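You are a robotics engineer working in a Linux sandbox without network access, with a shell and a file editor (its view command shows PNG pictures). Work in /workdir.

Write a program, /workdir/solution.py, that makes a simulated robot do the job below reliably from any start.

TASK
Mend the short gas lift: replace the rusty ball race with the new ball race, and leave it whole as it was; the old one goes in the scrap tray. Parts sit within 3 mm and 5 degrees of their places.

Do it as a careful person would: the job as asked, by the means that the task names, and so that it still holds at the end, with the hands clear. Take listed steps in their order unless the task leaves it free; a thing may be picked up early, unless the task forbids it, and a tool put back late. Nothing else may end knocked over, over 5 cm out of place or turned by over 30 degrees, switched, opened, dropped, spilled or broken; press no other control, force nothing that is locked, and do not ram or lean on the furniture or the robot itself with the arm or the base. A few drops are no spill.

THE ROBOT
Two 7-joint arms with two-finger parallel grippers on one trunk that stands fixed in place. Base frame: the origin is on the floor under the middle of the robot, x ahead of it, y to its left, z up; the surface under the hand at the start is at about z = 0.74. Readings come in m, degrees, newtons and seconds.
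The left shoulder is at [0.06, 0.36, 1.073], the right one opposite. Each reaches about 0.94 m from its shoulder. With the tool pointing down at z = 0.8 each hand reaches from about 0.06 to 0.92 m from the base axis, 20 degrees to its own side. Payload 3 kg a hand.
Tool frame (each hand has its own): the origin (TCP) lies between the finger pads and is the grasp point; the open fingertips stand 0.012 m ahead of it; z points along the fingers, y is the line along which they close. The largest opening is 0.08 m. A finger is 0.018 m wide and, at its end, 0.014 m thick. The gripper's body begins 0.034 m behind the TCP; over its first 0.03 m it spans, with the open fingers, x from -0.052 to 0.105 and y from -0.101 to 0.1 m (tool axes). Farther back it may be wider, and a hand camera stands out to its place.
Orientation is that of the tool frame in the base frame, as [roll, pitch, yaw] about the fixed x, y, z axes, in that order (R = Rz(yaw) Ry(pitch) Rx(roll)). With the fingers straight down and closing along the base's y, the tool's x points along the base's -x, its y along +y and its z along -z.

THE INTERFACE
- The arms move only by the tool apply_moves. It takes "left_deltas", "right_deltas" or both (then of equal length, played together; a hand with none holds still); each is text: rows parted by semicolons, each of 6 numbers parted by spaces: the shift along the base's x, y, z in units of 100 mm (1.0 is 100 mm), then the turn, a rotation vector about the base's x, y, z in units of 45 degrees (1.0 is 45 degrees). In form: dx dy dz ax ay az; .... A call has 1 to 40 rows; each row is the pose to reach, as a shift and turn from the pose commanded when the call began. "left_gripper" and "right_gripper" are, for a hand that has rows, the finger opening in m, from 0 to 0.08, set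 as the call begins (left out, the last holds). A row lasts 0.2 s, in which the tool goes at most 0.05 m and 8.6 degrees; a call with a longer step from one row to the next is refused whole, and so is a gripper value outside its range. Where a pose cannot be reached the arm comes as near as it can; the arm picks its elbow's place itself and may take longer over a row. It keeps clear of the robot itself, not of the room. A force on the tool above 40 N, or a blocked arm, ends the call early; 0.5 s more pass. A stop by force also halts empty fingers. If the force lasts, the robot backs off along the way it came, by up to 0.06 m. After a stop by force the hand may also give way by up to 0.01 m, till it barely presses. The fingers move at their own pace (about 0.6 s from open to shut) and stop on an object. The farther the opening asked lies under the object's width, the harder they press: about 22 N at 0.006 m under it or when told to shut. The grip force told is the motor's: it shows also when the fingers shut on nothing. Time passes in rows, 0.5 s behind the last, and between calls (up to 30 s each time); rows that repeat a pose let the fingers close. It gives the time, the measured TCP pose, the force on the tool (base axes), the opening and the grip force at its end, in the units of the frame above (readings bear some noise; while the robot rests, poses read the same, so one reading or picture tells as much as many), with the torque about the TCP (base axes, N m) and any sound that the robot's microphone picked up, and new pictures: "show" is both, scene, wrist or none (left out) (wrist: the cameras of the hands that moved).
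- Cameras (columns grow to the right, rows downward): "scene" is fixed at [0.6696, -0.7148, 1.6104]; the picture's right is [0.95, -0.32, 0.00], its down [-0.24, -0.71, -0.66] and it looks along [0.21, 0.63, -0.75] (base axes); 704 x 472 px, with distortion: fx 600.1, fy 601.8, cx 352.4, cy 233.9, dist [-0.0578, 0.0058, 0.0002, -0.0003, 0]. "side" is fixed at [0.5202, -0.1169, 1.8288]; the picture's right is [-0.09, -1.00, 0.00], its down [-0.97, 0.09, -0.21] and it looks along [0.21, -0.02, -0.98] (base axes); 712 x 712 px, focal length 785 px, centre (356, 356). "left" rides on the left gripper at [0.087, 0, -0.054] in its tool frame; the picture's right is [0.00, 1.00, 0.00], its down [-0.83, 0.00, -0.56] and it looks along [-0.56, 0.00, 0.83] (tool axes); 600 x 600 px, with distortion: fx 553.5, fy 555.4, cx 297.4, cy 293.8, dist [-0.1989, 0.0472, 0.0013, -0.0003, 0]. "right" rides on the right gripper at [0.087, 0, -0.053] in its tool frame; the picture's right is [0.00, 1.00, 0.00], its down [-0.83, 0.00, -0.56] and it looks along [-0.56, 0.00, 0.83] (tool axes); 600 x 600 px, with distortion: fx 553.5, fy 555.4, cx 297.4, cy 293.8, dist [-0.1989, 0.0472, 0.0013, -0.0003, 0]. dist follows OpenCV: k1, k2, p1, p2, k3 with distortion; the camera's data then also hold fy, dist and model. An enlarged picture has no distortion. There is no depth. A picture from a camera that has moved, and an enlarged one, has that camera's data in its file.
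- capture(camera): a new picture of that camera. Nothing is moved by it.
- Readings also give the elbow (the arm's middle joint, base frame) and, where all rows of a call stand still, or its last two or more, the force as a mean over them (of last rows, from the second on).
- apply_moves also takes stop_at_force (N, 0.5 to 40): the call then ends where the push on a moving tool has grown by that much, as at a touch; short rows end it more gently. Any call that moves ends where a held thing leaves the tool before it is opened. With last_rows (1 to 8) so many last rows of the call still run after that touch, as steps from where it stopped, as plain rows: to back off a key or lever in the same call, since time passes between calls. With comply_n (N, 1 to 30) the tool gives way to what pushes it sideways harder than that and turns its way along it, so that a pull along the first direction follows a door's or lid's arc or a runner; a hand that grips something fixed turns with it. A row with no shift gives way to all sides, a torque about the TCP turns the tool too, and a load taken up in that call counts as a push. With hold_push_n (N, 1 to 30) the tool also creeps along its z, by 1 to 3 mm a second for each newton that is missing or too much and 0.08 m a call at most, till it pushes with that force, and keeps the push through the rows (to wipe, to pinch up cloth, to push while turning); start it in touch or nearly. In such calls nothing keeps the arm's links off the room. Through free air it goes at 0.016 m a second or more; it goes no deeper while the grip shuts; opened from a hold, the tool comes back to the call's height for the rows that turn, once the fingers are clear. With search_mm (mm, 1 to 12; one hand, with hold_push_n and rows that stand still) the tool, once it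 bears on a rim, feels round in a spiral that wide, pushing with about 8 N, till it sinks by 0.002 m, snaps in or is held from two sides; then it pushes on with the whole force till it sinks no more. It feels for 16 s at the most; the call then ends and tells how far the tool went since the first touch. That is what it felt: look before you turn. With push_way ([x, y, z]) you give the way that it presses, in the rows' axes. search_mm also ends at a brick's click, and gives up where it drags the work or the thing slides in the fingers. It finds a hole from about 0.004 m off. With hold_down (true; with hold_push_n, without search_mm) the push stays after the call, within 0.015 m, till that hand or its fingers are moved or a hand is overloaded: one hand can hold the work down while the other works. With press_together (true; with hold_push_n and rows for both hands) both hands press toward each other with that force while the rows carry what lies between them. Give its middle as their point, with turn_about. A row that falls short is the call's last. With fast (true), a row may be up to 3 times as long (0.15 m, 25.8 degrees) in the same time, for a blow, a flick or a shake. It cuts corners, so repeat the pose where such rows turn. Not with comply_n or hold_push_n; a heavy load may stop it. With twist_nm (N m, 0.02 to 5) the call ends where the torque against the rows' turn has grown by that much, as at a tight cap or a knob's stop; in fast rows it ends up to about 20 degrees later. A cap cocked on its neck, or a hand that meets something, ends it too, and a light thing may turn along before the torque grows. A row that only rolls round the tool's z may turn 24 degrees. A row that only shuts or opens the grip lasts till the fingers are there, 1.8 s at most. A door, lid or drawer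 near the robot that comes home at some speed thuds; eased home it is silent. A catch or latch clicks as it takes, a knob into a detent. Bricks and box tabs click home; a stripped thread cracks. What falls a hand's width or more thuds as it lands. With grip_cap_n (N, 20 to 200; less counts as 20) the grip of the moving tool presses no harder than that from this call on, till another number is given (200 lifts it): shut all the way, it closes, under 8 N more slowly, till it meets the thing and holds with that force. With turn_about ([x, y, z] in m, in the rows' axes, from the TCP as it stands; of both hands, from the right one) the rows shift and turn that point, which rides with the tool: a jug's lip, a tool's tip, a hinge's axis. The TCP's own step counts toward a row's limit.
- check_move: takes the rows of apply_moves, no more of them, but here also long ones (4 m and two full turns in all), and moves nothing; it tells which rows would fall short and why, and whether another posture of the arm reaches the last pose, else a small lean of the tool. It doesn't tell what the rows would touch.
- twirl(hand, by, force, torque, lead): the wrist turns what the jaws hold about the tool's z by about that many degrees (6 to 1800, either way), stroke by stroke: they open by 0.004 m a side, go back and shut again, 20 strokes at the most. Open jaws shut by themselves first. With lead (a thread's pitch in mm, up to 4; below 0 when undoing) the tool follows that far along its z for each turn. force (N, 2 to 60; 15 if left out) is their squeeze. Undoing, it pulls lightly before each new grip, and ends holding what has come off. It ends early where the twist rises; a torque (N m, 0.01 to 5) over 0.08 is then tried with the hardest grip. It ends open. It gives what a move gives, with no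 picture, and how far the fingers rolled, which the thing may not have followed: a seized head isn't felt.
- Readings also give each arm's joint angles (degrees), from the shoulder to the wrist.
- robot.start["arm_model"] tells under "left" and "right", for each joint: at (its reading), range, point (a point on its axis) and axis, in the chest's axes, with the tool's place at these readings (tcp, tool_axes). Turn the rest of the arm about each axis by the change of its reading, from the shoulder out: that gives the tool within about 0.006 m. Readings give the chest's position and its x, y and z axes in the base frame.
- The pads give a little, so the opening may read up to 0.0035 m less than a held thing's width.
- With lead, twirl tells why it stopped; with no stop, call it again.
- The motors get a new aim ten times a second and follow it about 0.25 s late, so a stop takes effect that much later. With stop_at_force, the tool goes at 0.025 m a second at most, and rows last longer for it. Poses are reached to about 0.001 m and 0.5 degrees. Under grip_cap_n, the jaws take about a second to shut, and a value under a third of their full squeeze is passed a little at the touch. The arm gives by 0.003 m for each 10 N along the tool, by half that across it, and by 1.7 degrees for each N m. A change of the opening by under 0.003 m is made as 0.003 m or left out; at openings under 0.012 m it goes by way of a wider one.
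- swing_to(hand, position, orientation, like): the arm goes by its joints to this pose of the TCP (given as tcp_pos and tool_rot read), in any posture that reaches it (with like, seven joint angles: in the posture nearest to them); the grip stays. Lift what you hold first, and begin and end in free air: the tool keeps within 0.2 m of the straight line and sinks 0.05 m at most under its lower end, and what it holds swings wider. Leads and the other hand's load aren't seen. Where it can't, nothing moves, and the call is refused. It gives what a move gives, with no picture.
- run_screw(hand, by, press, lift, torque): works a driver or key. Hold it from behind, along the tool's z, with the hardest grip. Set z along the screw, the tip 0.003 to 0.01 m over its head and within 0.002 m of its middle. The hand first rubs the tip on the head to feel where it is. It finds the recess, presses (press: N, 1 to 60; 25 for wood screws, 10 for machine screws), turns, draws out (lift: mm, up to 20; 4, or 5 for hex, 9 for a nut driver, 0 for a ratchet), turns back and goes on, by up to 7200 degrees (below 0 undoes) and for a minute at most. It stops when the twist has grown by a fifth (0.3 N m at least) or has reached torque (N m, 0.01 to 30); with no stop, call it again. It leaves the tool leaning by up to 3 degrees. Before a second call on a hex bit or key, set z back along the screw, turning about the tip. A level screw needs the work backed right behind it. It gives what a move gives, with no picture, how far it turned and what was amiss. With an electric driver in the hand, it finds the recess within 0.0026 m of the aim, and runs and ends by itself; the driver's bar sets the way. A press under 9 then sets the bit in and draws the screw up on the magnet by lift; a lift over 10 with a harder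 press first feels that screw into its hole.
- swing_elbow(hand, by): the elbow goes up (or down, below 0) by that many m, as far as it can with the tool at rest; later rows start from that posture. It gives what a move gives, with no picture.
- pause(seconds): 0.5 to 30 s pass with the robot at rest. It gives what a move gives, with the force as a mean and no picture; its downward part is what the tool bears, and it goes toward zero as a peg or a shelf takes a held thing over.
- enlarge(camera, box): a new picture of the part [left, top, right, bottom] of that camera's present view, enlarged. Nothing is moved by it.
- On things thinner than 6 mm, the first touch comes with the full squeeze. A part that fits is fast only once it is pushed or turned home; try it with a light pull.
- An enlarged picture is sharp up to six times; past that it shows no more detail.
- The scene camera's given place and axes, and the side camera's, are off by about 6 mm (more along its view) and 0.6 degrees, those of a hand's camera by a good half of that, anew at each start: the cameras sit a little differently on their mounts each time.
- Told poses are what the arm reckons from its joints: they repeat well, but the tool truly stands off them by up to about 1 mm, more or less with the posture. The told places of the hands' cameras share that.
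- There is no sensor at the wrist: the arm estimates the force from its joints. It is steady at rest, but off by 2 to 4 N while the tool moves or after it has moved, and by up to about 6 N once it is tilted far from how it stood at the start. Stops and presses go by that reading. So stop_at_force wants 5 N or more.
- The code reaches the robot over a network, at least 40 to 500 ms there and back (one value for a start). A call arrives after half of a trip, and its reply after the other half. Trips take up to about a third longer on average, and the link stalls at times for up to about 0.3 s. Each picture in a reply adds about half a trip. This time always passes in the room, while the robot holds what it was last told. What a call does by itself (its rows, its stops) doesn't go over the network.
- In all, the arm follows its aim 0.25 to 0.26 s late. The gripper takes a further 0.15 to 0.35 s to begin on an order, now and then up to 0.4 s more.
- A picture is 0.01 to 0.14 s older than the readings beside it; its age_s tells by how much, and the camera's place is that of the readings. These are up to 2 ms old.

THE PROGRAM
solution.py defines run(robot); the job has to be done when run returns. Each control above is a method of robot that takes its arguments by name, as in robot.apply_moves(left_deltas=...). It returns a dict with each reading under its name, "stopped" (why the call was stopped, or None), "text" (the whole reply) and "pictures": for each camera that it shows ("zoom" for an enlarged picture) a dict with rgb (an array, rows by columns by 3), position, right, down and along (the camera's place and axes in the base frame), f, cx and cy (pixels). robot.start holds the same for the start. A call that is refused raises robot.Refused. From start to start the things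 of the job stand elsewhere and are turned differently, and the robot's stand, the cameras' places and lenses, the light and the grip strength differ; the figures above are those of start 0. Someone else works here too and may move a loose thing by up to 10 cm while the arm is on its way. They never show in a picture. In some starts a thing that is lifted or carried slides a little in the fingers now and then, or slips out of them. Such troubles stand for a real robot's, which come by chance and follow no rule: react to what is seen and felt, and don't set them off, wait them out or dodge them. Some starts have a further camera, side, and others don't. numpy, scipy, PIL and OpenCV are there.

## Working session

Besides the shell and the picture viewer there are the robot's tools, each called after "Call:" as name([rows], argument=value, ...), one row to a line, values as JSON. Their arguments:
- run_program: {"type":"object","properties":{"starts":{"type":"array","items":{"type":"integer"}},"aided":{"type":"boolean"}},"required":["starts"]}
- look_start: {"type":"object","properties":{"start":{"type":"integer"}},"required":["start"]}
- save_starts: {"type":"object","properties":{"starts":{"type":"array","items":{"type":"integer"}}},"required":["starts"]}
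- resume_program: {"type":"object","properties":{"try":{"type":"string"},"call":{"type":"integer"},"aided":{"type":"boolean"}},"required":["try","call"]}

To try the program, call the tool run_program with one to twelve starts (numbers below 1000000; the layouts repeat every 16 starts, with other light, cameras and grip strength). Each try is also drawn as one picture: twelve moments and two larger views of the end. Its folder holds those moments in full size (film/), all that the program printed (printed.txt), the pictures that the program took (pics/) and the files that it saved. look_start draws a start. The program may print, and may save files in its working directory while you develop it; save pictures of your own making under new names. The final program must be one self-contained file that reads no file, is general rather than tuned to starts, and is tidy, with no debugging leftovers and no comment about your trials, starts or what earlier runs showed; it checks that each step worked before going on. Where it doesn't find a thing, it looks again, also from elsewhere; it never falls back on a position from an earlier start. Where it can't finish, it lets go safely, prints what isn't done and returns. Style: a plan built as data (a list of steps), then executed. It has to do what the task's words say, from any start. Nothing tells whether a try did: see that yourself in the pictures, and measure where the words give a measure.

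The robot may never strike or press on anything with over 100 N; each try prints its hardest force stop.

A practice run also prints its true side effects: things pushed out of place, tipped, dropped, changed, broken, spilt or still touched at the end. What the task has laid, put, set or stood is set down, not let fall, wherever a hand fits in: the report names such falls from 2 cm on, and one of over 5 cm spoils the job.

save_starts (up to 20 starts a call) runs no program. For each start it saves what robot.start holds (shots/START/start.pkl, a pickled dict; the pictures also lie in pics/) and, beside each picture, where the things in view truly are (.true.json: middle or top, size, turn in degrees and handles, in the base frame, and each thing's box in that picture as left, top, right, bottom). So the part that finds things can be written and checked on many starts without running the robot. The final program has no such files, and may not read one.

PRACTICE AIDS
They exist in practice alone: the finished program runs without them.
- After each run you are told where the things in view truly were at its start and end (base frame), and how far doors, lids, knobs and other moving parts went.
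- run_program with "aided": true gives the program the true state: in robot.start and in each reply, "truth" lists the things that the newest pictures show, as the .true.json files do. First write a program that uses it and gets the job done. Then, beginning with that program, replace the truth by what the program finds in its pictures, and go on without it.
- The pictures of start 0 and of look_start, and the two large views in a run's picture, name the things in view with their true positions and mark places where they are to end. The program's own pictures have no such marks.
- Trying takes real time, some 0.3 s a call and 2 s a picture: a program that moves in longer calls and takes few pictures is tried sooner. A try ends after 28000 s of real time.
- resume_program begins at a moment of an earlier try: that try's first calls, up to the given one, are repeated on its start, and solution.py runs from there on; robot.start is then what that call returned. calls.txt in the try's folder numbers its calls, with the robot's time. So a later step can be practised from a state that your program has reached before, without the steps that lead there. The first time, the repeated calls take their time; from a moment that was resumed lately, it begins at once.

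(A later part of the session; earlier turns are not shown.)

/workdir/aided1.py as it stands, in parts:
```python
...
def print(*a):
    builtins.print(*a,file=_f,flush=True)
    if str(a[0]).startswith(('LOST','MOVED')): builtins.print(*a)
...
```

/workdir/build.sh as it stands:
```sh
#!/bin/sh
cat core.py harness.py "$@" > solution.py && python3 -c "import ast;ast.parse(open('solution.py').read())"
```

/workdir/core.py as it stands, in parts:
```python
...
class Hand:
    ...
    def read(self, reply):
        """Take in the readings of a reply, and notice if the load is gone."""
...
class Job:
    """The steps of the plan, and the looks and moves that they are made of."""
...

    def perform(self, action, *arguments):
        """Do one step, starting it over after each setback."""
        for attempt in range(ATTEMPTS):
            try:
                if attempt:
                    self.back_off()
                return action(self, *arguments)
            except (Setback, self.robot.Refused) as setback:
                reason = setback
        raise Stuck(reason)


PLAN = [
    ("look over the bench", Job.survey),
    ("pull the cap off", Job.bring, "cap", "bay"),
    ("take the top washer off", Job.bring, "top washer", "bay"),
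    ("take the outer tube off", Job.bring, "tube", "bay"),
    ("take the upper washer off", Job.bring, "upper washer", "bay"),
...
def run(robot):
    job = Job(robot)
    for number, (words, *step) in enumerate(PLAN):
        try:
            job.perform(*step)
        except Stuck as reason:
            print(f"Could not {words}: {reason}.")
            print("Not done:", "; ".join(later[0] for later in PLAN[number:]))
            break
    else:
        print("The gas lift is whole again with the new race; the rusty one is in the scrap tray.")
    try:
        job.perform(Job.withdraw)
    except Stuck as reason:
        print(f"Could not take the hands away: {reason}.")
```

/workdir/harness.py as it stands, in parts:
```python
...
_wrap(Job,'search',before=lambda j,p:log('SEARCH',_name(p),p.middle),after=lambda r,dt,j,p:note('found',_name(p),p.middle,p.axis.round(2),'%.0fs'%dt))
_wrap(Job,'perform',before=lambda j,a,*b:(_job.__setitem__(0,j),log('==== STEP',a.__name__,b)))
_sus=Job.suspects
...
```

Call:
run_program(starts=[275,276,277,278,279,280,281,282,283,284,285,286])

```text
start 275: the program ran to its end; ended at 507 s after 211 calls; force stops 0; side effects: none; picture: runs/022_start275/film.png
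truly, at the start (base frame, m): ball race middle [0.844, -0.091, 0.752], turned 151.0 degrees; outer tube middle [0.665, 0.075, 0.852], turned -90.0 degrees; thrust washer middle [0.665, 0.075, 0.908], turned -90.0 degrees; retaining cap middle [0.665, 0.075, 0.92], turned -90.0 degrees; scrap tray top [0.795, 0.104, 0.744], turned -19.0 degrees
truly, at the end (base frame, m): ball race middle [0.665, 0.075, 0.89], turned 150.0 degrees; outer tube middle [0.664, 0.075, 0.852], turned -90.0 degrees; thrust washer middle [0.665, 0.075, 0.908], turned -90.0 degrees; retaining cap middle [0.665, 0.075, 0.92], turned -135.0 degrees; rusty ball race middle [0.797, 0.106, 0.748], turned 14.0 degrees; scrap tray top [0.795, 0.104, 0.744], turned -19.0 degrees
The gas lift is whole again with the new race; the rusty one is in the scrap tray.

start 276: the program ran to its end; ended at 362 s after 186 calls; force stops 0; side effects: none; picture: runs/022_start276/film.png
truly, at the start (base frame, m): ball race middle [0.705, -0.14, 0.752], turned 168.0 degrees; outer tube middle [0.665, -0.025, 0.852], turned -90.0 degrees; thrust washer middle [0.665, -0.025, 0.908], turned -90.0 degrees; retaining cap middle [0.665, -0.025, 0.92], turned -90.0 degrees; scrap tray top [0.725, 0.175, 0.744], turned -90.0 degrees; scrap tray middle [0.725, 0.175, 0.753], turned -90.0 degrees
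truly, at the end (base frame, m): ball race middle [0.665, -0.025, 0.89], turned 107.0 degrees; outer tube middle [0.664, -0.026, 0.852], turned -90.0 degrees; thrust washer middle [0.665, -0.025, 0.908], turned -91.0 degrees; retaining cap middle [0.665, -0.025, 0.92], turned -84.0 degrees; rusty ball race middle [0.723, 0.175, 0.748], turned -90.0 degrees; scrap tray top [0.725, 0.175, 0.744], turned -90.0 degrees
The gas lift is whole again with the new race; the rusty one is in the scrap tray.

start 277: the program ran to its end; ended at 395 s after 188 calls; force stops 0; side effects: none; picture: runs/022_start277/film.png
truly, at the start (base frame, m): ball race middle [0.812, -0.085, 0.752], turned -35.0 degrees; outer tube middle [0.665, 0.075, 0.852], turned -90.0 degrees; thrust washer middle [0.665, 0.075, 0.908], turned -90.0 degrees; retaining cap middle [0.665, 0.075, 0.92], turned -90.0 degrees; scrap tray top [0.725, 0.275, 0.744], turned -90.0 degrees
truly, at the end (base frame, m): ball race middle [0.665, 0.075, 0.89], turned -25.0 degrees; outer tube middle [0.665, 0.075, 0.852], turned -90.0 degrees; thrust washer middle [0.665, 0.075, 0.908], turned -90.0 degrees; retaining cap middle [0.665, 0.075, 0.92], turned -84.0 degrees; rusty ball race middle [0.724, 0.274, 0.748], turned -90.0 degrees; scrap tray top [0.725, 0.275, 0.744], turned -90.0 degrees
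The gas lift is whole again with the new race; the rusty one is in the scrap tray.

start 278: the program ran to its end; ended at 416 s after 192 calls; force stops 0; side effects: none; picture: runs/022_start278/film.png
truly, at the start (base frame, m): ball race middle [0.764, -0.176, 0.752], turned -168.0 degrees; outer tube middle [0.665, -0.025, 0.852], turned -90.0 degrees; thrust washer middle [0.665, -0.025, 0.908], turned -90.0 degrees; retaining cap middle [0.665, -0.025, 0.92], turned -90.0 degrees; scrap tray top [0.725, 0.175, 0.744], turned -90.0 degrees
truly, at the end (base frame, m): ball race middle [0.665, -0.025, 0.89], turned 143.0 degrees; outer tube middle [0.665, -0.025, 0.852], turned -89.0 degrees; thrust washer middle [0.665, -0.025, 0.908], turned -90.0 degrees; retaining cap middle [0.665, -0.025, 0.92], turned -119.0 degrees; rusty ball race middle [0.724, 0.175, 0.748], turned -68.0 degrees; scrap tray top [0.725, 0.175, 0.744], turned -90.0 degrees
The gas lift is whole again with the new race; the rusty one is in the scrap tray.

start 279: the program ran to its end; ended at 337 s after 183 calls; force stops 0; side effects: none; picture: runs/022_start279/film.png
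truly, at the start (base frame, m): ball race middle [0.726, -0.222, 0.752], turned 147.0 degrees; outer tube middle [0.665, -0.075, 0.852], turned -90.0 degrees; thrust washer middle [0.665, -0.075, 0.908], turned -90.0 degrees; retaining cap middle [0.665, -0.075, 0.92], turned -90.0 degrees; scrap tray top [0.725, 0.125, 0.744], turned -90.0 degrees
truly, at the end (base frame, m): ball race middle [0.665, -0.075, 0.89], turned 157.0 degrees; outer tube middle [0.664, -0.075, 0.852], turned -60.0 degrees; thrust washer middle [0.665, -0.075, 0.908], turned -83.0 degrees; retaining cap middle [0.665, -0.075, 0.92], turned -120.0 degrees; rusty ball race middle [0.723, 0.125, 0.748], turned -89.0 degrees; scrap tray top [0.725, 0.125, 0.744], turned -90.0 degrees
The gas lift is whole again with the new race; the rusty one is in the scrap tray.

start 280: the program ran to its end; ended at 373 s after 192 calls; force stops 0; side effects: none; picture: runs/022_start280/film.png
truly, at the start (base frame, m): ball race middle [0.833, -0.07, 0.752], turned 105.0 degrees; outer tube middle [0.715, 0.075, 0.852], turned -90.0 degrees; thrust washer middle [0.715, 0.075, 0.908], turned -90.0 degrees; retaining cap middle [0.715, 0.075, 0.92], turned -90.0 degrees; scrap tray top [0.775, 0.275, 0.744], turned -90.0 degrees
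truly, at the end (base frame, m): ball race middle [0.715, 0.074, 0.89], turned 105.0 degrees; outer tube middle [0.716, 0.074, 0.852], turned -91.0 degrees; thrust washer middle [0.715, 0.074, 0.908], turned -52.0 degrees; retaining cap middle [0.715, 0.075, 0.92], turned -120.0 degrees; rusty ball race middle [0.775, 0.276, 0.748], turned -90.0 degrees; scrap tray top [0.775, 0.275, 0.744], turned -90.0 degrees
The gas lift is whole again with the new race; the rusty one is in the scrap tray.

start 281: the program ran to its end; ended at 380 s after 189 calls; force stops 0; side effects: none; picture: runs/022_start281/film.png
truly, at the start (base frame, m): ball race middle [0.865, -0.133, 0.752], turned -21.0 degrees; outer tube middle [0.665, 0.025, 0.852], turned -90.0 degrees; thrust washer middle [0.665, 0.025, 0.908], turned -90.0 degrees; retaining cap middle [0.665, 0.025, 0.92], turned -90.0 degrees; scrap tray top [0.725, 0.225, 0.744], turned -90.0 degrees
truly, at the end (base frame, m): ball race middle [0.665, 0.025, 0.89], turned -10.0 degrees; outer tube middle [0.665, 0.025, 0.852], turned -105.0 degrees; thrust washer middle [0.665, 0.025, 0.908], turned -90.0 degrees; retaining cap middle [0.665, 0.025, 0.92], turned -106.0 degrees; rusty ball race middle [0.726, 0.227, 0.748], turned -90.0 degrees; scrap tray top [0.725, 0.225, 0.744], turned -90.0 degrees
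The gas lift is whole again with the new race; the rusty one is in the scrap tray.

start 282: the program ran to its end; ended at 382 s after 173 calls; force stops 0; side effects: none; picture: runs/022_start282/film.png
truly, at the start (base frame, m): ball race middle [0.747, -0.281, 0.752], turned 67.0 degrees; outer tube middle [0.665, -0.125, 0.852], turned -90.0 degrees; thrust washer middle [0.665, -0.125, 0.908], turned -90.0 degrees; retaining cap middle [0.665, -0.125, 0.92], turned -90.0 degrees; scrap tray top [0.725, 0.075, 0.744], turned -90.0 degrees; scrap tray middle [0.725, 0.075, 0.753], turned -90.0 degrees
truly, at the end (base frame, m): ball race middle [0.665, -0.125, 0.89], turned 67.0 degrees; outer tube middle [0.664, -0.125, 0.852], turned -60.0 degrees; thrust washer middle [0.665, -0.125, 0.908], turned -141.0 degrees; retaining cap middle [0.665, -0.125, 0.92], turned -44.0 degrees; rusty ball race middle [0.723, 0.075, 0.748], turned -89.0 degrees; scrap tray top [0.725, 0.075, 0.744], turned -90.0 degrees
The gas lift is whole again with the new race; the rusty one is in the scrap tray.

start 283: the program ran to its end; ended at 526 s after 217 calls; force stops 0; side effects: none; picture: runs/022_start283/film.png
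truly, at the start (base frame, m): ball race middle [0.822, -0.276, 0.755], turned -70.0 degrees; outer tube middle [0.665, -0.075, 0.852], turned -90.0 degrees; thrust washer middle [0.665, -0.075, 0.908], turned -90.0 degrees; retaining cap middle [0.665, -0.075, 0.92], turned -90.0 degrees; scrap tray top [0.725, 0.125, 0.744], turned -90.0 degrees
truly, at the end (base frame, m): ball race middle [0.665, -0.075, 0.89], turned -82.0 degrees; outer tube middle [0.664, -0.075, 0.852], turned -75.0 degrees; thrust washer middle [0.665, -0.075, 0.908], turned -99.0 degrees; retaining cap middle [0.665, -0.075, 0.92], turned -120.0 degrees; rusty ball race middle [0.723, 0.125, 0.748], turned -90.0 degrees; scrap tray top [0.725, 0.125, 0.744], turned -90.0 degrees
The gas lift is whole again with the new race; the rusty one is in the scrap tray.

start 284: the program ran to its end; ended at 365 s after 182 calls; force stops 0; side effects: none; picture: runs/022_start284/film.png
truly, at the start (base frame, m): ball race middle [0.856, -0.183, 0.752], turned 88.0 degrees; outer tube middle [0.665, -0.025, 0.852], turned -90.0 degrees; thrust washer middle [0.665, -0.025, 0.908], turned -90.0 degrees; retaining cap middle [0.665, -0.025, 0.92], turned -90.0 degrees; scrap tray top [0.725, 0.175, 0.744], turned -90.0 degrees; scrap tray middle [0.725, 0.175, 0.753], turned -90.0 degrees
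truly, at the end (base frame, m): ball race middle [0.665, -0.025, 0.89], turned 88.0 degrees; outer tube middle [0.664, -0.025, 0.852], turned -60.0 degrees; thrust washer middle [0.665, -0.025, 0.908], turned -84.0 degrees; retaining cap middle [0.665, -0.025, 0.92], turned -120.0 degrees; rusty ball race middle [0.723, 0.175, 0.748], turned -90.0 degrees; scrap tray top [0.725, 0.175, 0.744], turned -90.0 degrees
The gas lift is whole again with the new race; the rusty one is in the scrap tray.

start 285: the program ran to its end; ended at 356 s after 183 calls; force stops 0; side effects: none; picture: runs/022_start285/film.png
truly, at the start (base frame, m): ball race middle [0.752, -0.096, 0.752], turned -84.0 degrees; outer tube middle [0.665, 0.025, 0.852], turned -90.0 degrees; thrust washer middle [0.665, 0.025, 0.908], turned -90.0 degrees; retaining cap middle [0.665, 0.025, 0.92], turned -90.0 degrees; scrap tray top [0.725, 0.225, 0.744], turned -90.0 degrees
truly, at the end (base frame, m): ball race middle [0.665, 0.025, 0.89], turned -144.0 degrees; outer tube middle [0.664, 0.025, 0.852], turned -99.0 degrees; thrust washer middle [0.665, 0.025, 0.908], turned -113.0 degrees; retaining cap middle [0.665, 0.025, 0.92], turned -120.0 degrees; rusty ball race middle [0.724, 0.225, 0.748], turned -90.0 degrees; scrap tray top [0.725, 0.225, 0.744], turned -90.0 degrees
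The gas lift is whole again with the new race; the rusty one is in the scrap tray.

start 286: the program ran to its end; ended at 343 s after 186 calls; force stops 0; side effects: none; picture: runs/022_start286/film.png
truly, at the start (base frame, m): ball race middle [0.773, -0.195, 0.752], turned -112.0 degrees; outer tube middle [0.665, -0.025, 0.852], turned -90.0 degrees; thrust washer middle [0.665, -0.025, 0.908], turned -90.0 degrees; retaining cap middle [0.665, -0.025, 0.92], turned -90.0 degrees; scrap tray top [0.725, 0.175, 0.744], turned -90.0 degrees
truly, at the end (base frame, m): ball race middle [0.665, -0.025, 0.89], turned -112.0 degrees; outer tube middle [0.665, -0.025, 0.852], turned -90.0 degrees; thrust washer middle [0.665, -0.025, 0.908], turned -90.0 degrees; retaining cap middle [0.665, -0.025, 0.92], turned -119.0 degrees; rusty ball race middle [0.723, 0.175, 0.748], turned -90.0 degrees; scrap tray top [0.725, 0.175, 0.744], turned -90.0 degrees
The gas lift is whole again with the new race; the rusty one is in the scrap tray.
```

```bash
cd /workdir && for d in runs/022_*; do echo $d $(grep pause $d/calls.txt | awk '{print $2}' | tr '\n' ' '); done; ls runs/022_start283 runs/022_start283/pics | head -20; cat runs/022_start283/printed.txt
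```

```text
runs/022_start275 500.3
runs/022_start276 60.7 357.1
runs/022_start277 391.2
runs/022_start278 410.1
runs/022_start279 332.6
runs/022_start280 367.9
runs/022_start281 374.8
runs/022_start282 376.6
runs/022_start283 270.9 516.5
runs/022_start284 359.5
runs/022_start285 351.7
runs/022_start286 338.7
runs/022_start283:
calls.txt
film
film.png
pics
printed.txt
solution.py

runs/022_start283/pics:
000_left.json
000_left.png
000_right.json
000_right.png
000_scene.json
000_scene.png
000_side.json
000_side.png
003_left.json
003_left.png
006_zoom.json
The gas lift is whole again with the new race; the rusty one is in the scrap tray.
```

View /workdir/runs/022_start283/film.png

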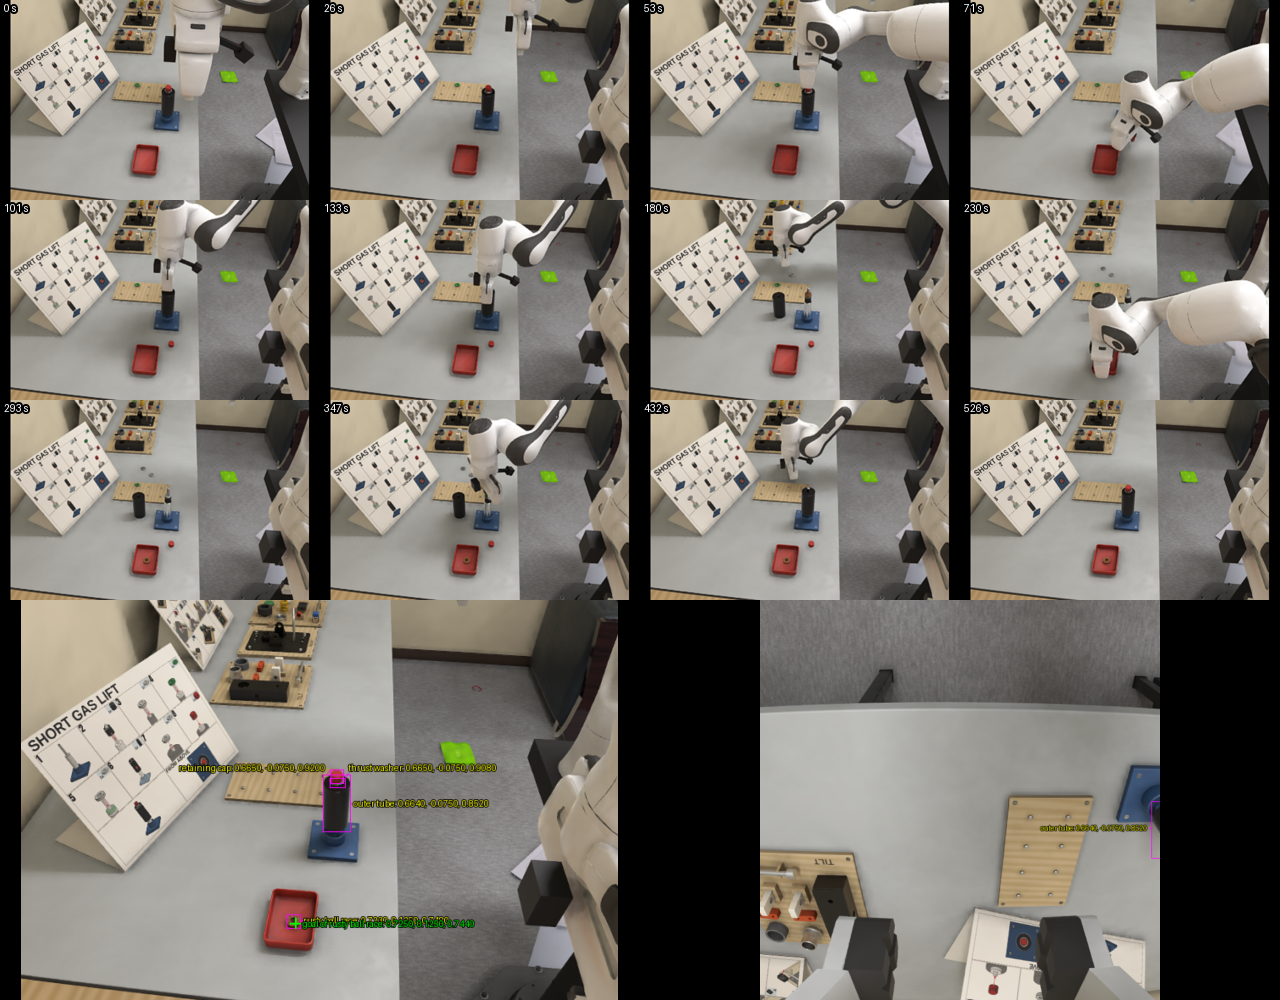

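```bash
cd /workdir && python3 - <<'E'
s=open('core.py').read()
def rep(old,new):
    global s
    assert s.count(old)==1,(old,s.count(old))
    s=s.replace(old,new)
rep('''    def perform(self, action, *arguments):
        """Do one step, starting it over after each setback."""
''','''    def perform(self, words, action, *arguments):
        """Do one step; each setback is reported, and the step starts over."""
''')
rep('''                reason = setback
''','''                print(f"Setback while trying to {words}: {setback}.")
                reason = setback
''')
rep('''    for number, (words, *step) in enumerate(PLAN):
        try:
            job.perform(*step)
''','''    for number, (words, *step) in enumerate(PLAN):
        try:
            job.perform(words, *step)
''')
rep('''        job.perform(Job.withdraw)
''','''        job.perform("take the hands away", Job.withdraw)
''')
open('core.py','w').write(s)
h=open('harness.py').read()
h=h.replace("before=lambda j,a,*b:(_job","before=lambda j,w,a,*b:(_job")
open('harness.py','w').write(h)
E
tail -52 core.py; cp core.py core_v9.py; cp core.py solution.py; python3 -c "import solution"
```

```text
                    self.put(hand, "bay")
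            if hand.load:
                hand.follow(raised(hand.pose, self.bench.table - hand.pose[2]), pace=GENTLE, touch=6)
                self.let_go(hand, "bay")
            if not alike(hand.pose, hand.rest):
                hand.follow(*self.bench.way(hand, hand.rest))

    def perform(self, words, action, *arguments):
        """Do one step; each setback is reported, and the step starts over."""
        for attempt in range(ATTEMPTS):
            try:
                if attempt:
                    self.back_off()
                return action(self, *arguments)
            except (Setback, self.robot.Refused) as setback:
                print(f"Setback while trying to {words}: {setback}.")
                reason = setback
        raise Stuck(reason)


PLAN = [
    ("look over the bench", Job.survey),
    ("pull the cap off", Job.bring, "cap", "bay"),
    ("take the top washer off", Job.bring, "top washer", "bay"),
    ("take the outer tube off", Job.bring, "tube", "bay"),
    ("take the upper washer off", Job.bring, "upper washer", "bay"),
    ("put the rusty race in the scrap tray", Job.bring, "rusty race", "tray"),
    ("fit the new race", Job.bring, "new race", "rod"),
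    ("fit the upper washer", Job.bring, "upper washer", "rod"),
    ("fit the outer tube", Job.bring, "tube", "rod"),
    ("fit the top washer", Job.bring, "top washer", "rod"),
    ("set the cap on the rod", Job.bring, "cap", "rod"),
    ("press the cap home", Job.press, "cap"),
    ("see that the rusty race is still in the tray", Job.recheck, "rusty race", "tray"),
]


def run(robot):
    job = Job(robot)
    for number, (words, *step) in enumerate(PLAN):
        try:
            job.perform(words, *step)
        except Stuck as reason:
            print(f"Could not {words}: {reason}.")
            print("Not done:", "; ".join(later[0] for later in PLAN[number:]))
            break
    else:
        print("The gas lift is whole again with the new race; the rusty one is in the scrap tray.")
    try:
        job.perform("take the hands away", Job.withdraw)
    except Stuck as reason:
        print(f"Could not take the hands away: {reason}.")
```

Call:
run_program(starts=[287,288,289,290,291,292,293,294,295,296,297,298])

```text
start 287: the program ran to its end; ended at 413 s after 205 calls; force stops 0; side effects: none; picture: runs/023_start287/film.png
truly, at the start (base frame, m): ball race middle [0.867, -0.19, 0.752], turned -77.0 degrees; outer tube middle [0.665, -0.025, 0.852], turned -90.0 degrees; thrust washer middle [0.665, -0.025, 0.908], turned -90.0 degrees; retaining cap middle [0.665, -0.025, 0.92], turned -90.0 degrees; scrap tray top [0.725, 0.175, 0.744], turned -90.0 degrees; scrap tray middle [0.725, 0.175, 0.753], turned -90.0 degrees
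truly, at the end (base frame, m): ball race middle [0.665, -0.025, 0.89], turned -35.0 degrees; outer tube middle [0.664, -0.025, 0.852], turned -60.0 degrees; thrust washer middle [0.665, -0.025, 0.908], turned -67.0 degrees; retaining cap middle [0.665, -0.025, 0.92], turned -120.0 degrees; rusty ball race middle [0.723, 0.176, 0.748], turned -5.0 degrees; scrap tray top [0.725, 0.175, 0.744], turned -90.0 degrees
Setback while trying to put the rusty race in the scrap tray: the part slipped out of the fingers.
Setback while trying to fit the top washer: the part slipped out of the fingers.
The gas lift is whole again with the new race; the rusty one is in the scrap tray.

start 288: the program ran to its end; ended at 379 s after 195 calls; force stops 0; side effects: none; picture: runs/023_start288/film.png
truly, at the start (base frame, m): ball race middle [0.882, -0.292, 0.752], turned 151.0 degrees; outer tube middle [0.665, -0.125, 0.852], turned -90.0 degrees; thrust washer middle [0.665, -0.125, 0.908], turned -90.0 degrees; retaining cap middle [0.665, -0.125, 0.92], turned -90.0 degrees; scrap tray top [0.725, 0.075, 0.744], turned -90.0 degrees
truly, at the end (base frame, m): ball race middle [0.665, -0.125, 0.89], turned 156.0 degrees; outer tube middle [0.664, -0.125, 0.852], turned -76.0 degrees; thrust washer middle [0.665, -0.125, 0.908], turned -89.0 degrees; retaining cap middle [0.665, -0.125, 0.92], turned -44.0 degrees; rusty ball race middle [0.723, 0.075, 0.748], turned -92.0 degrees; scrap tray top [0.725, 0.075, 0.744], turned -90.0 degrees
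Setback while trying to take the top washer off: the part slipped out of the fingers.
Setback while trying to fit the outer tube: the part slipped out of the fingers.
The gas lift is whole again with the new race; the rusty one is in the scrap tray.

start 289: the program ran to its end; ended at 372 s after 189 calls; force stops 0; side effects: none; picture: runs/023_start289/film.png
truly, at the start (base frame, m): ball race middle [0.796, -0.126, 0.752], turned 69.0 degrees; outer tube middle [0.665, 0.025, 0.852], turned -90.0 degrees; thrust washer middle [0.665, 0.025, 0.908], turned -90.0 degrees; retaining cap middle [0.665, 0.025, 0.92], turned -90.0 degrees; scrap tray top [0.772, 0.065, 0.744], turned 98.0 degrees
truly, at the end (base frame, m): ball race middle [0.665, 0.025, 0.89], turned 84.0 degrees; outer tube middle [0.665, 0.025, 0.852], turned -91.0 degrees; thrust washer middle [0.665, 0.025, 0.908], turned -90.0 degrees; retaining cap middle [0.665, 0.025, 0.92], turned -87.0 degrees; rusty ball race middle [0.768, 0.085, 0.748], turned 51.0 degrees; scrap tray top [0.772, 0.065, 0.744], turned 98.0 degrees
The gas lift is whole again with the new race; the rusty one is in the scrap tray.

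start 290: the program ran to its end; ended at 354 s after 187 calls; force stops 0; side effects: none; picture: runs/023_start290/film.png
truly, at the start (base frame, m): ball race middle [0.874, -0.194, 0.752], turned -25.0 degrees; outer tube middle [0.665, -0.025, 0.852], turned -90.0 degrees; thrust washer middle [0.665, -0.025, 0.908], turned -90.0 degrees; retaining cap middle [0.665, -0.025, 0.92], turned -90.0 degrees; scrap tray top [0.725, 0.175, 0.744], turned -90.0 degrees; scrap tray middle [0.725, 0.175, 0.753], turned -90.0 degrees
truly, at the end (base frame, m): ball race middle [0.665, -0.025, 0.89], turned -69.0 degrees; outer tube middle [0.664, -0.025, 0.852], turned -55.0 degrees; thrust washer middle [0.665, -0.025, 0.908], turned -81.0 degrees; retaining cap middle [0.665, -0.025, 0.92], turned -119.0 degrees; rusty ball race middle [0.723, 0.175, 0.748], turned -87.0 degrees; scrap tray top [0.725, 0.175, 0.744], turned -90.0 degrees
The gas lift is whole again with the new race; the rusty one is in the scrap tray.

start 291: the program ran to its end; ended at 367 s after 190 calls; force stops 0; side effects: none; picture: runs/023_start291/film.png
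truly, at the start (base frame, m): ball race middle [0.844, -0.091, 0.752], turned 151.0 degrees; outer tube middle [0.665, 0.075, 0.852], turned -90.0 degrees; thrust washer middle [0.665, 0.075, 0.908], turned -90.0 degrees; retaining cap middle [0.665, 0.075, 0.92], turned -90.0 degrees; scrap tray top [0.795, 0.104, 0.744], turned -19.0 degrees
truly, at the end (base frame, m): ball race middle [0.665, 0.075, 0.89], turned 151.0 degrees; outer tube middle [0.665, 0.074, 0.852], turned -90.0 degrees; thrust washer middle [0.665, 0.075, 0.908], turned -90.0 degrees; retaining cap middle [0.665, 0.075, 0.92], turned -135.0 degrees; rusty ball race middle [0.796, 0.103, 0.748], turned 6.0 degrees; scrap tray top [0.795, 0.104, 0.744], turned -19.0 degrees
The gas lift is whole again with the new race; the rusty one is in the scrap tray.

start 292: the program ran to its end; ended at 444 s after 198 calls; force stops 0; side effects: none; picture: runs/023_start292/film.png
truly, at the start (base frame, m): ball race middle [0.705, -0.14, 0.752], turned 168.0 degrees; outer tube middle [0.665, -0.025, 0.852], turned -90.0 degrees; thrust washer middle [0.665, -0.025, 0.908], turned -90.0 degrees; retaining cap middle [0.665, -0.025, 0.92], turned -90.0 degrees; scrap tray top [0.725, 0.175, 0.744], turned -90.0 degrees
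truly, at the end (base frame, m): ball race middle [0.665, -0.025, 0.89], turned 95.0 degrees; outer tube middle [0.665, -0.025, 0.852], turned -89.0 degrees; thrust washer middle [0.665, -0.026, 0.908], turned -81.0 degrees; retaining cap middle [0.665, -0.025, 0.92], turned -138.0 degrees; rusty ball race middle [0.725, 0.175, 0.748], turned -75.0 degrees; scrap tray top [0.725, 0.175, 0.744], turned -90.0 degrees
Setback while trying to fit the outer tube: the part slipped out of the fingers.
The gas lift is whole again with the new race; the rusty one is in the scrap tray.

start 293: the program ran to its end; ended at 402 s after 188 calls; force stops 0; side effects: none; picture: runs/023_start293/film.png
truly, at the start (base frame, m): ball race middle [0.812, -0.085, 0.752], turned -35.0 degrees; outer tube middle [0.665, 0.075, 0.852], turned -90.0 degrees; thrust washer middle [0.665, 0.075, 0.908], turned -90.0 degrees; retaining cap middle [0.665, 0.075, 0.92], turned -90.0 degrees; scrap tray top [0.725, 0.275, 0.744], turned -90.0 degrees
truly, at the end (base frame, m): ball race middle [0.665, 0.075, 0.89], turned -34.0 degrees; outer tube middle [0.665, 0.074, 0.852], turned -90.0 degrees; thrust washer middle [0.665, 0.075, 0.908], turned -91.0 degrees; retaining cap middle [0.665, 0.075, 0.92], turned -105.0 degrees; rusty ball race middle [0.724, 0.275, 0.748], turned -90.0 degrees; scrap tray top [0.725, 0.275, 0.744], turned -90.0 degrees
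The gas lift is whole again with the new race; the rusty one is in the scrap tray.

start 294: the program ran to its end; ended at 409 s after 193 calls; force stops 0; side effects: none; picture: runs/023_start294/film.png
truly, at the start (base frame, m): ball race middle [0.764, -0.176, 0.752], turned -168.0 degrees; outer tube middle [0.665, -0.025, 0.852], turned -90.0 degrees; thrust washer middle [0.665, -0.025, 0.908], turned -90.0 degrees; retaining cap middle [0.665, -0.025, 0.92], turned -90.0 degrees; scrap tray top [0.725, 0.175, 0.744], turned -90.0 degrees
truly, at the end (base frame, m): ball race middle [0.665, -0.026, 0.89], turned -168.0 degrees; outer tube middle [0.665, -0.026, 0.852], turned -90.0 degrees; thrust washer middle [0.665, -0.025, 0.908], turned -90.0 degrees; retaining cap middle [0.665, -0.025, 0.92], turned -120.0 degrees; rusty ball race middle [0.724, 0.175, 0.748], turned -90.0 degrees; scrap tray top [0.725, 0.175, 0.744], turned -90.0 degrees
The gas lift is whole again with the new race; the rusty one is in the scrap tray.

start 295: the program ran to its end; ended at 352 s after 185 calls; force stops 0; side effects: none; picture: runs/023_start295/film.png
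truly, at the start (base frame, m): ball race middle [0.726, -0.222, 0.752], turned 147.0 degrees; outer tube middle [0.665, -0.075, 0.852], turned -90.0 degrees; thrust washer middle [0.665, -0.075, 0.908], turned -90.0 degrees; retaining cap middle [0.665, -0.075, 0.92], turned -90.0 degrees; scrap tray top [0.725, 0.125, 0.744], turned -90.0 degrees; scrap tray middle [0.725, 0.125, 0.753], turned -90.0 degrees
truly, at the end (base frame, m): ball race middle [0.665, -0.075, 0.89], turned 148.0 degrees; outer tube middle [0.664, -0.075, 0.852], turned -60.0 degrees; thrust washer middle [0.665, -0.075, 0.908], turned -84.0 degrees; retaining cap middle [0.665, -0.075, 0.92], turned -121.0 degrees; rusty ball race middle [0.723, 0.125, 0.748], turned -90.0 degrees; scrap tray top [0.725, 0.125, 0.744], turned -90.0 degrees
The gas lift is whole again with the new race; the rusty one is in the scrap tray.

start 296: the program ran to its end; ended at 413 s after 205 calls; force stops 0; side effects: none; picture: runs/023_start296/film.png
truly, at the start (base frame, m): ball race middle [0.833, -0.07, 0.752], turned 105.0 degrees; outer tube middle [0.715, 0.075, 0.852], turned -90.0 degrees; thrust washer middle [0.715, 0.075, 0.908], turned -90.0 degrees; retaining cap middle [0.715, 0.075, 0.92], turned -90.0 degrees; scrap tray top [0.775, 0.275, 0.744], turned -90.0 degrees
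truly, at the end (base frame, m): ball race middle [0.715, 0.075, 0.89], turned 105.0 degrees; outer tube middle [0.715, 0.074, 0.852], turned -90.0 degrees; thrust washer middle [0.715, 0.075, 0.908], turned -71.0 degrees; retaining cap middle [0.715, 0.075, 0.92], turned -64.0 degrees; rusty ball race middle [0.778, 0.276, 0.748], turned -85.0 degrees; scrap tray top [0.775, 0.275, 0.744], turned -90.0 degrees
Setback while trying to pull the cap off: the part slipped out of the fingers.
Setback while trying to fit the top washer: the part slipped out of the fingers.
The gas lift is whole again with the new race; the rusty one is in the scrap tray.

start 297: the program ran to its end; ended at 365 s after 191 calls; force stops 0; side effects: none; picture: runs/023_start297/film.png
truly, at the start (base frame, m): ball race middle [0.865, -0.133, 0.752], turned -21.0 degrees; outer tube middle [0.665, 0.025, 0.852], turned -90.0 degrees; thrust washer middle [0.665, 0.025, 0.908], turned -90.0 degrees; retaining cap middle [0.665, 0.025, 0.92], turned -90.0 degrees; scrap tray top [0.725, 0.225, 0.744], turned -90.0 degrees
truly, at the end (base frame, m): ball race middle [0.665, 0.025, 0.89], turned -19.0 degrees; outer tube middle [0.664, 0.025, 0.852], turned -120.0 degrees; thrust washer middle [0.665, 0.025, 0.908], turned -90.0 degrees; retaining cap middle [0.665, 0.025, 0.92], turned -120.0 degrees; rusty ball race middle [0.724, 0.224, 0.748], turned -90.0 degrees; scrap tray top [0.725, 0.225, 0.744], turned -90.0 degrees
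The gas lift is whole again with the new race; the rusty one is in the scrap tray.

start 298: the program ran to its end; ended at 368 s after 184 calls; force stops 0; side effects: none; picture: runs/023_start298/film.png
truly, at the start (base frame, m): ball race middle [0.747, -0.281, 0.752], turned 67.0 degrees; outer tube middle [0.665, -0.125, 0.852], turned -90.0 degrees; thrust washer middle [0.665, -0.125, 0.908], turned -90.0 degrees; retaining cap middle [0.665, -0.125, 0.92], turned -90.0 degrees; scrap tray top [0.725, 0.075, 0.744], turned -90.0 degrees
truly, at the end (base frame, m): ball race middle [0.665, -0.125, 0.89], turned 67.0 degrees; outer tube middle [0.665, -0.125, 0.852], turned -60.0 degrees; thrust washer middle [0.665, -0.125, 0.908], turned -129.0 degrees; retaining cap middle [0.665, -0.125, 0.92], turned -45.0 degrees; rusty ball race middle [0.724, 0.074, 0.748], turned -91.0 degrees; scrap tray top [0.725, 0.075, 0.744], turned -90.0 degrees
The gas lift is whole again with the new race; the rusty one is in the scrap tray.
```

```bash
cd /workdir && cmp solution.py runs/023_start298/solution.py && cmp solution.py core.py && echo identical; grep -c "harness\|FUZZ\|pickle" solution.py; ls runs | cut -d_ -f1 | uniq -c | tr '\n' ';'; echo; grep -L "whole again" runs/01[5689]_*/printed.txt runs/02[023]_*/printed.txt
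```

```text
identical
0
      1 002;      1 003;      1 004;      1 005;      1 006;      8 007;      8 008;      6 009;     10 010;     12 011;     12 012;     12 013;      1 014;     12 015;     12 016;     12 017;     12 018;     12 019;     12 020;      4 021;     12 022;     12 023;
runs/015_start205/printed.txt
runs/016_start216/printed.txt
runs/019_start259/printed.txt
runs/020_start264/printed.txt
```

View /workdir/runs/023_start296/film.png

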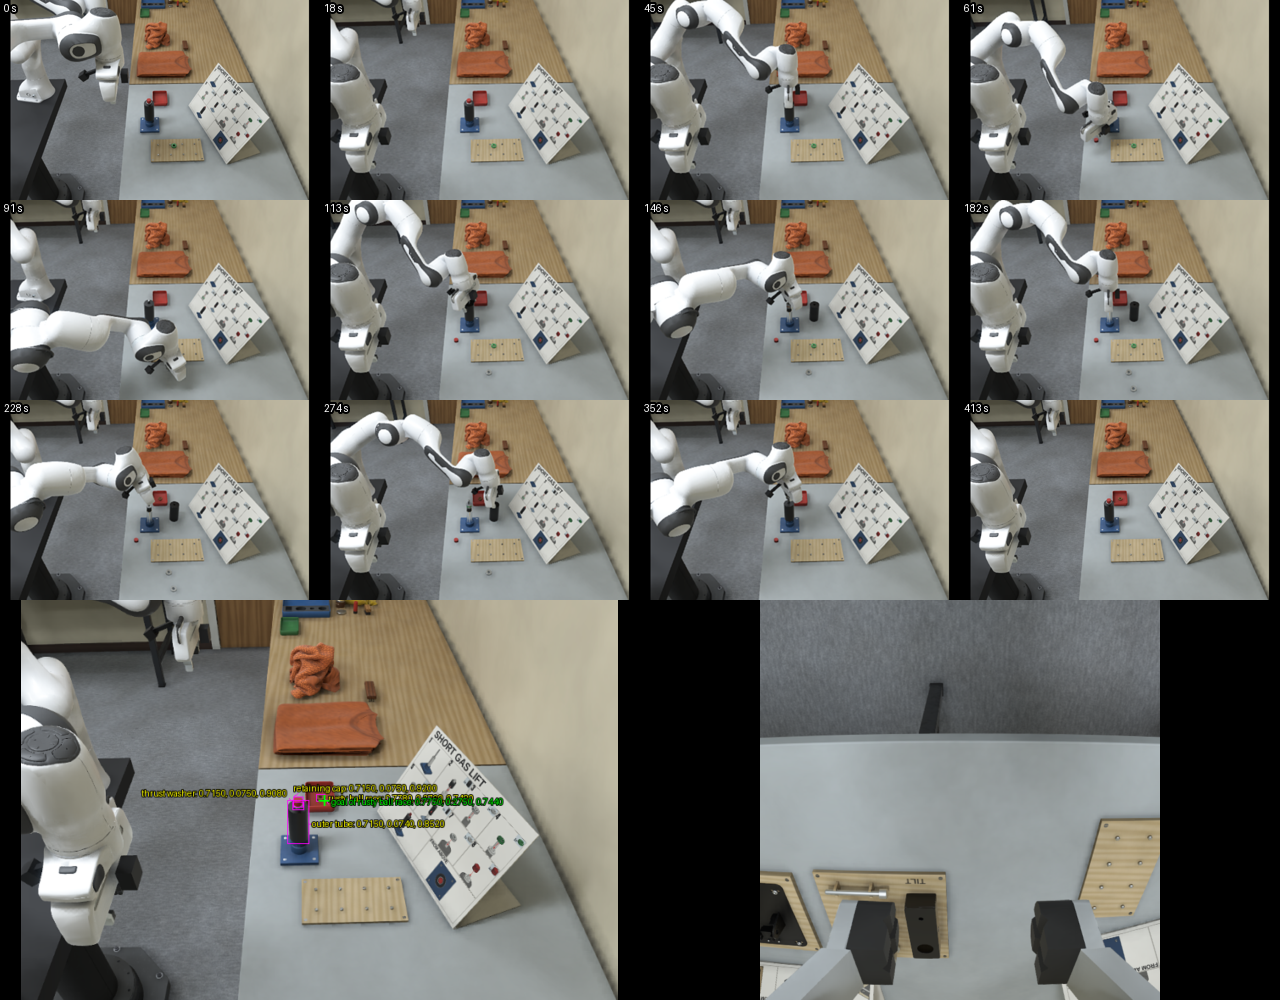

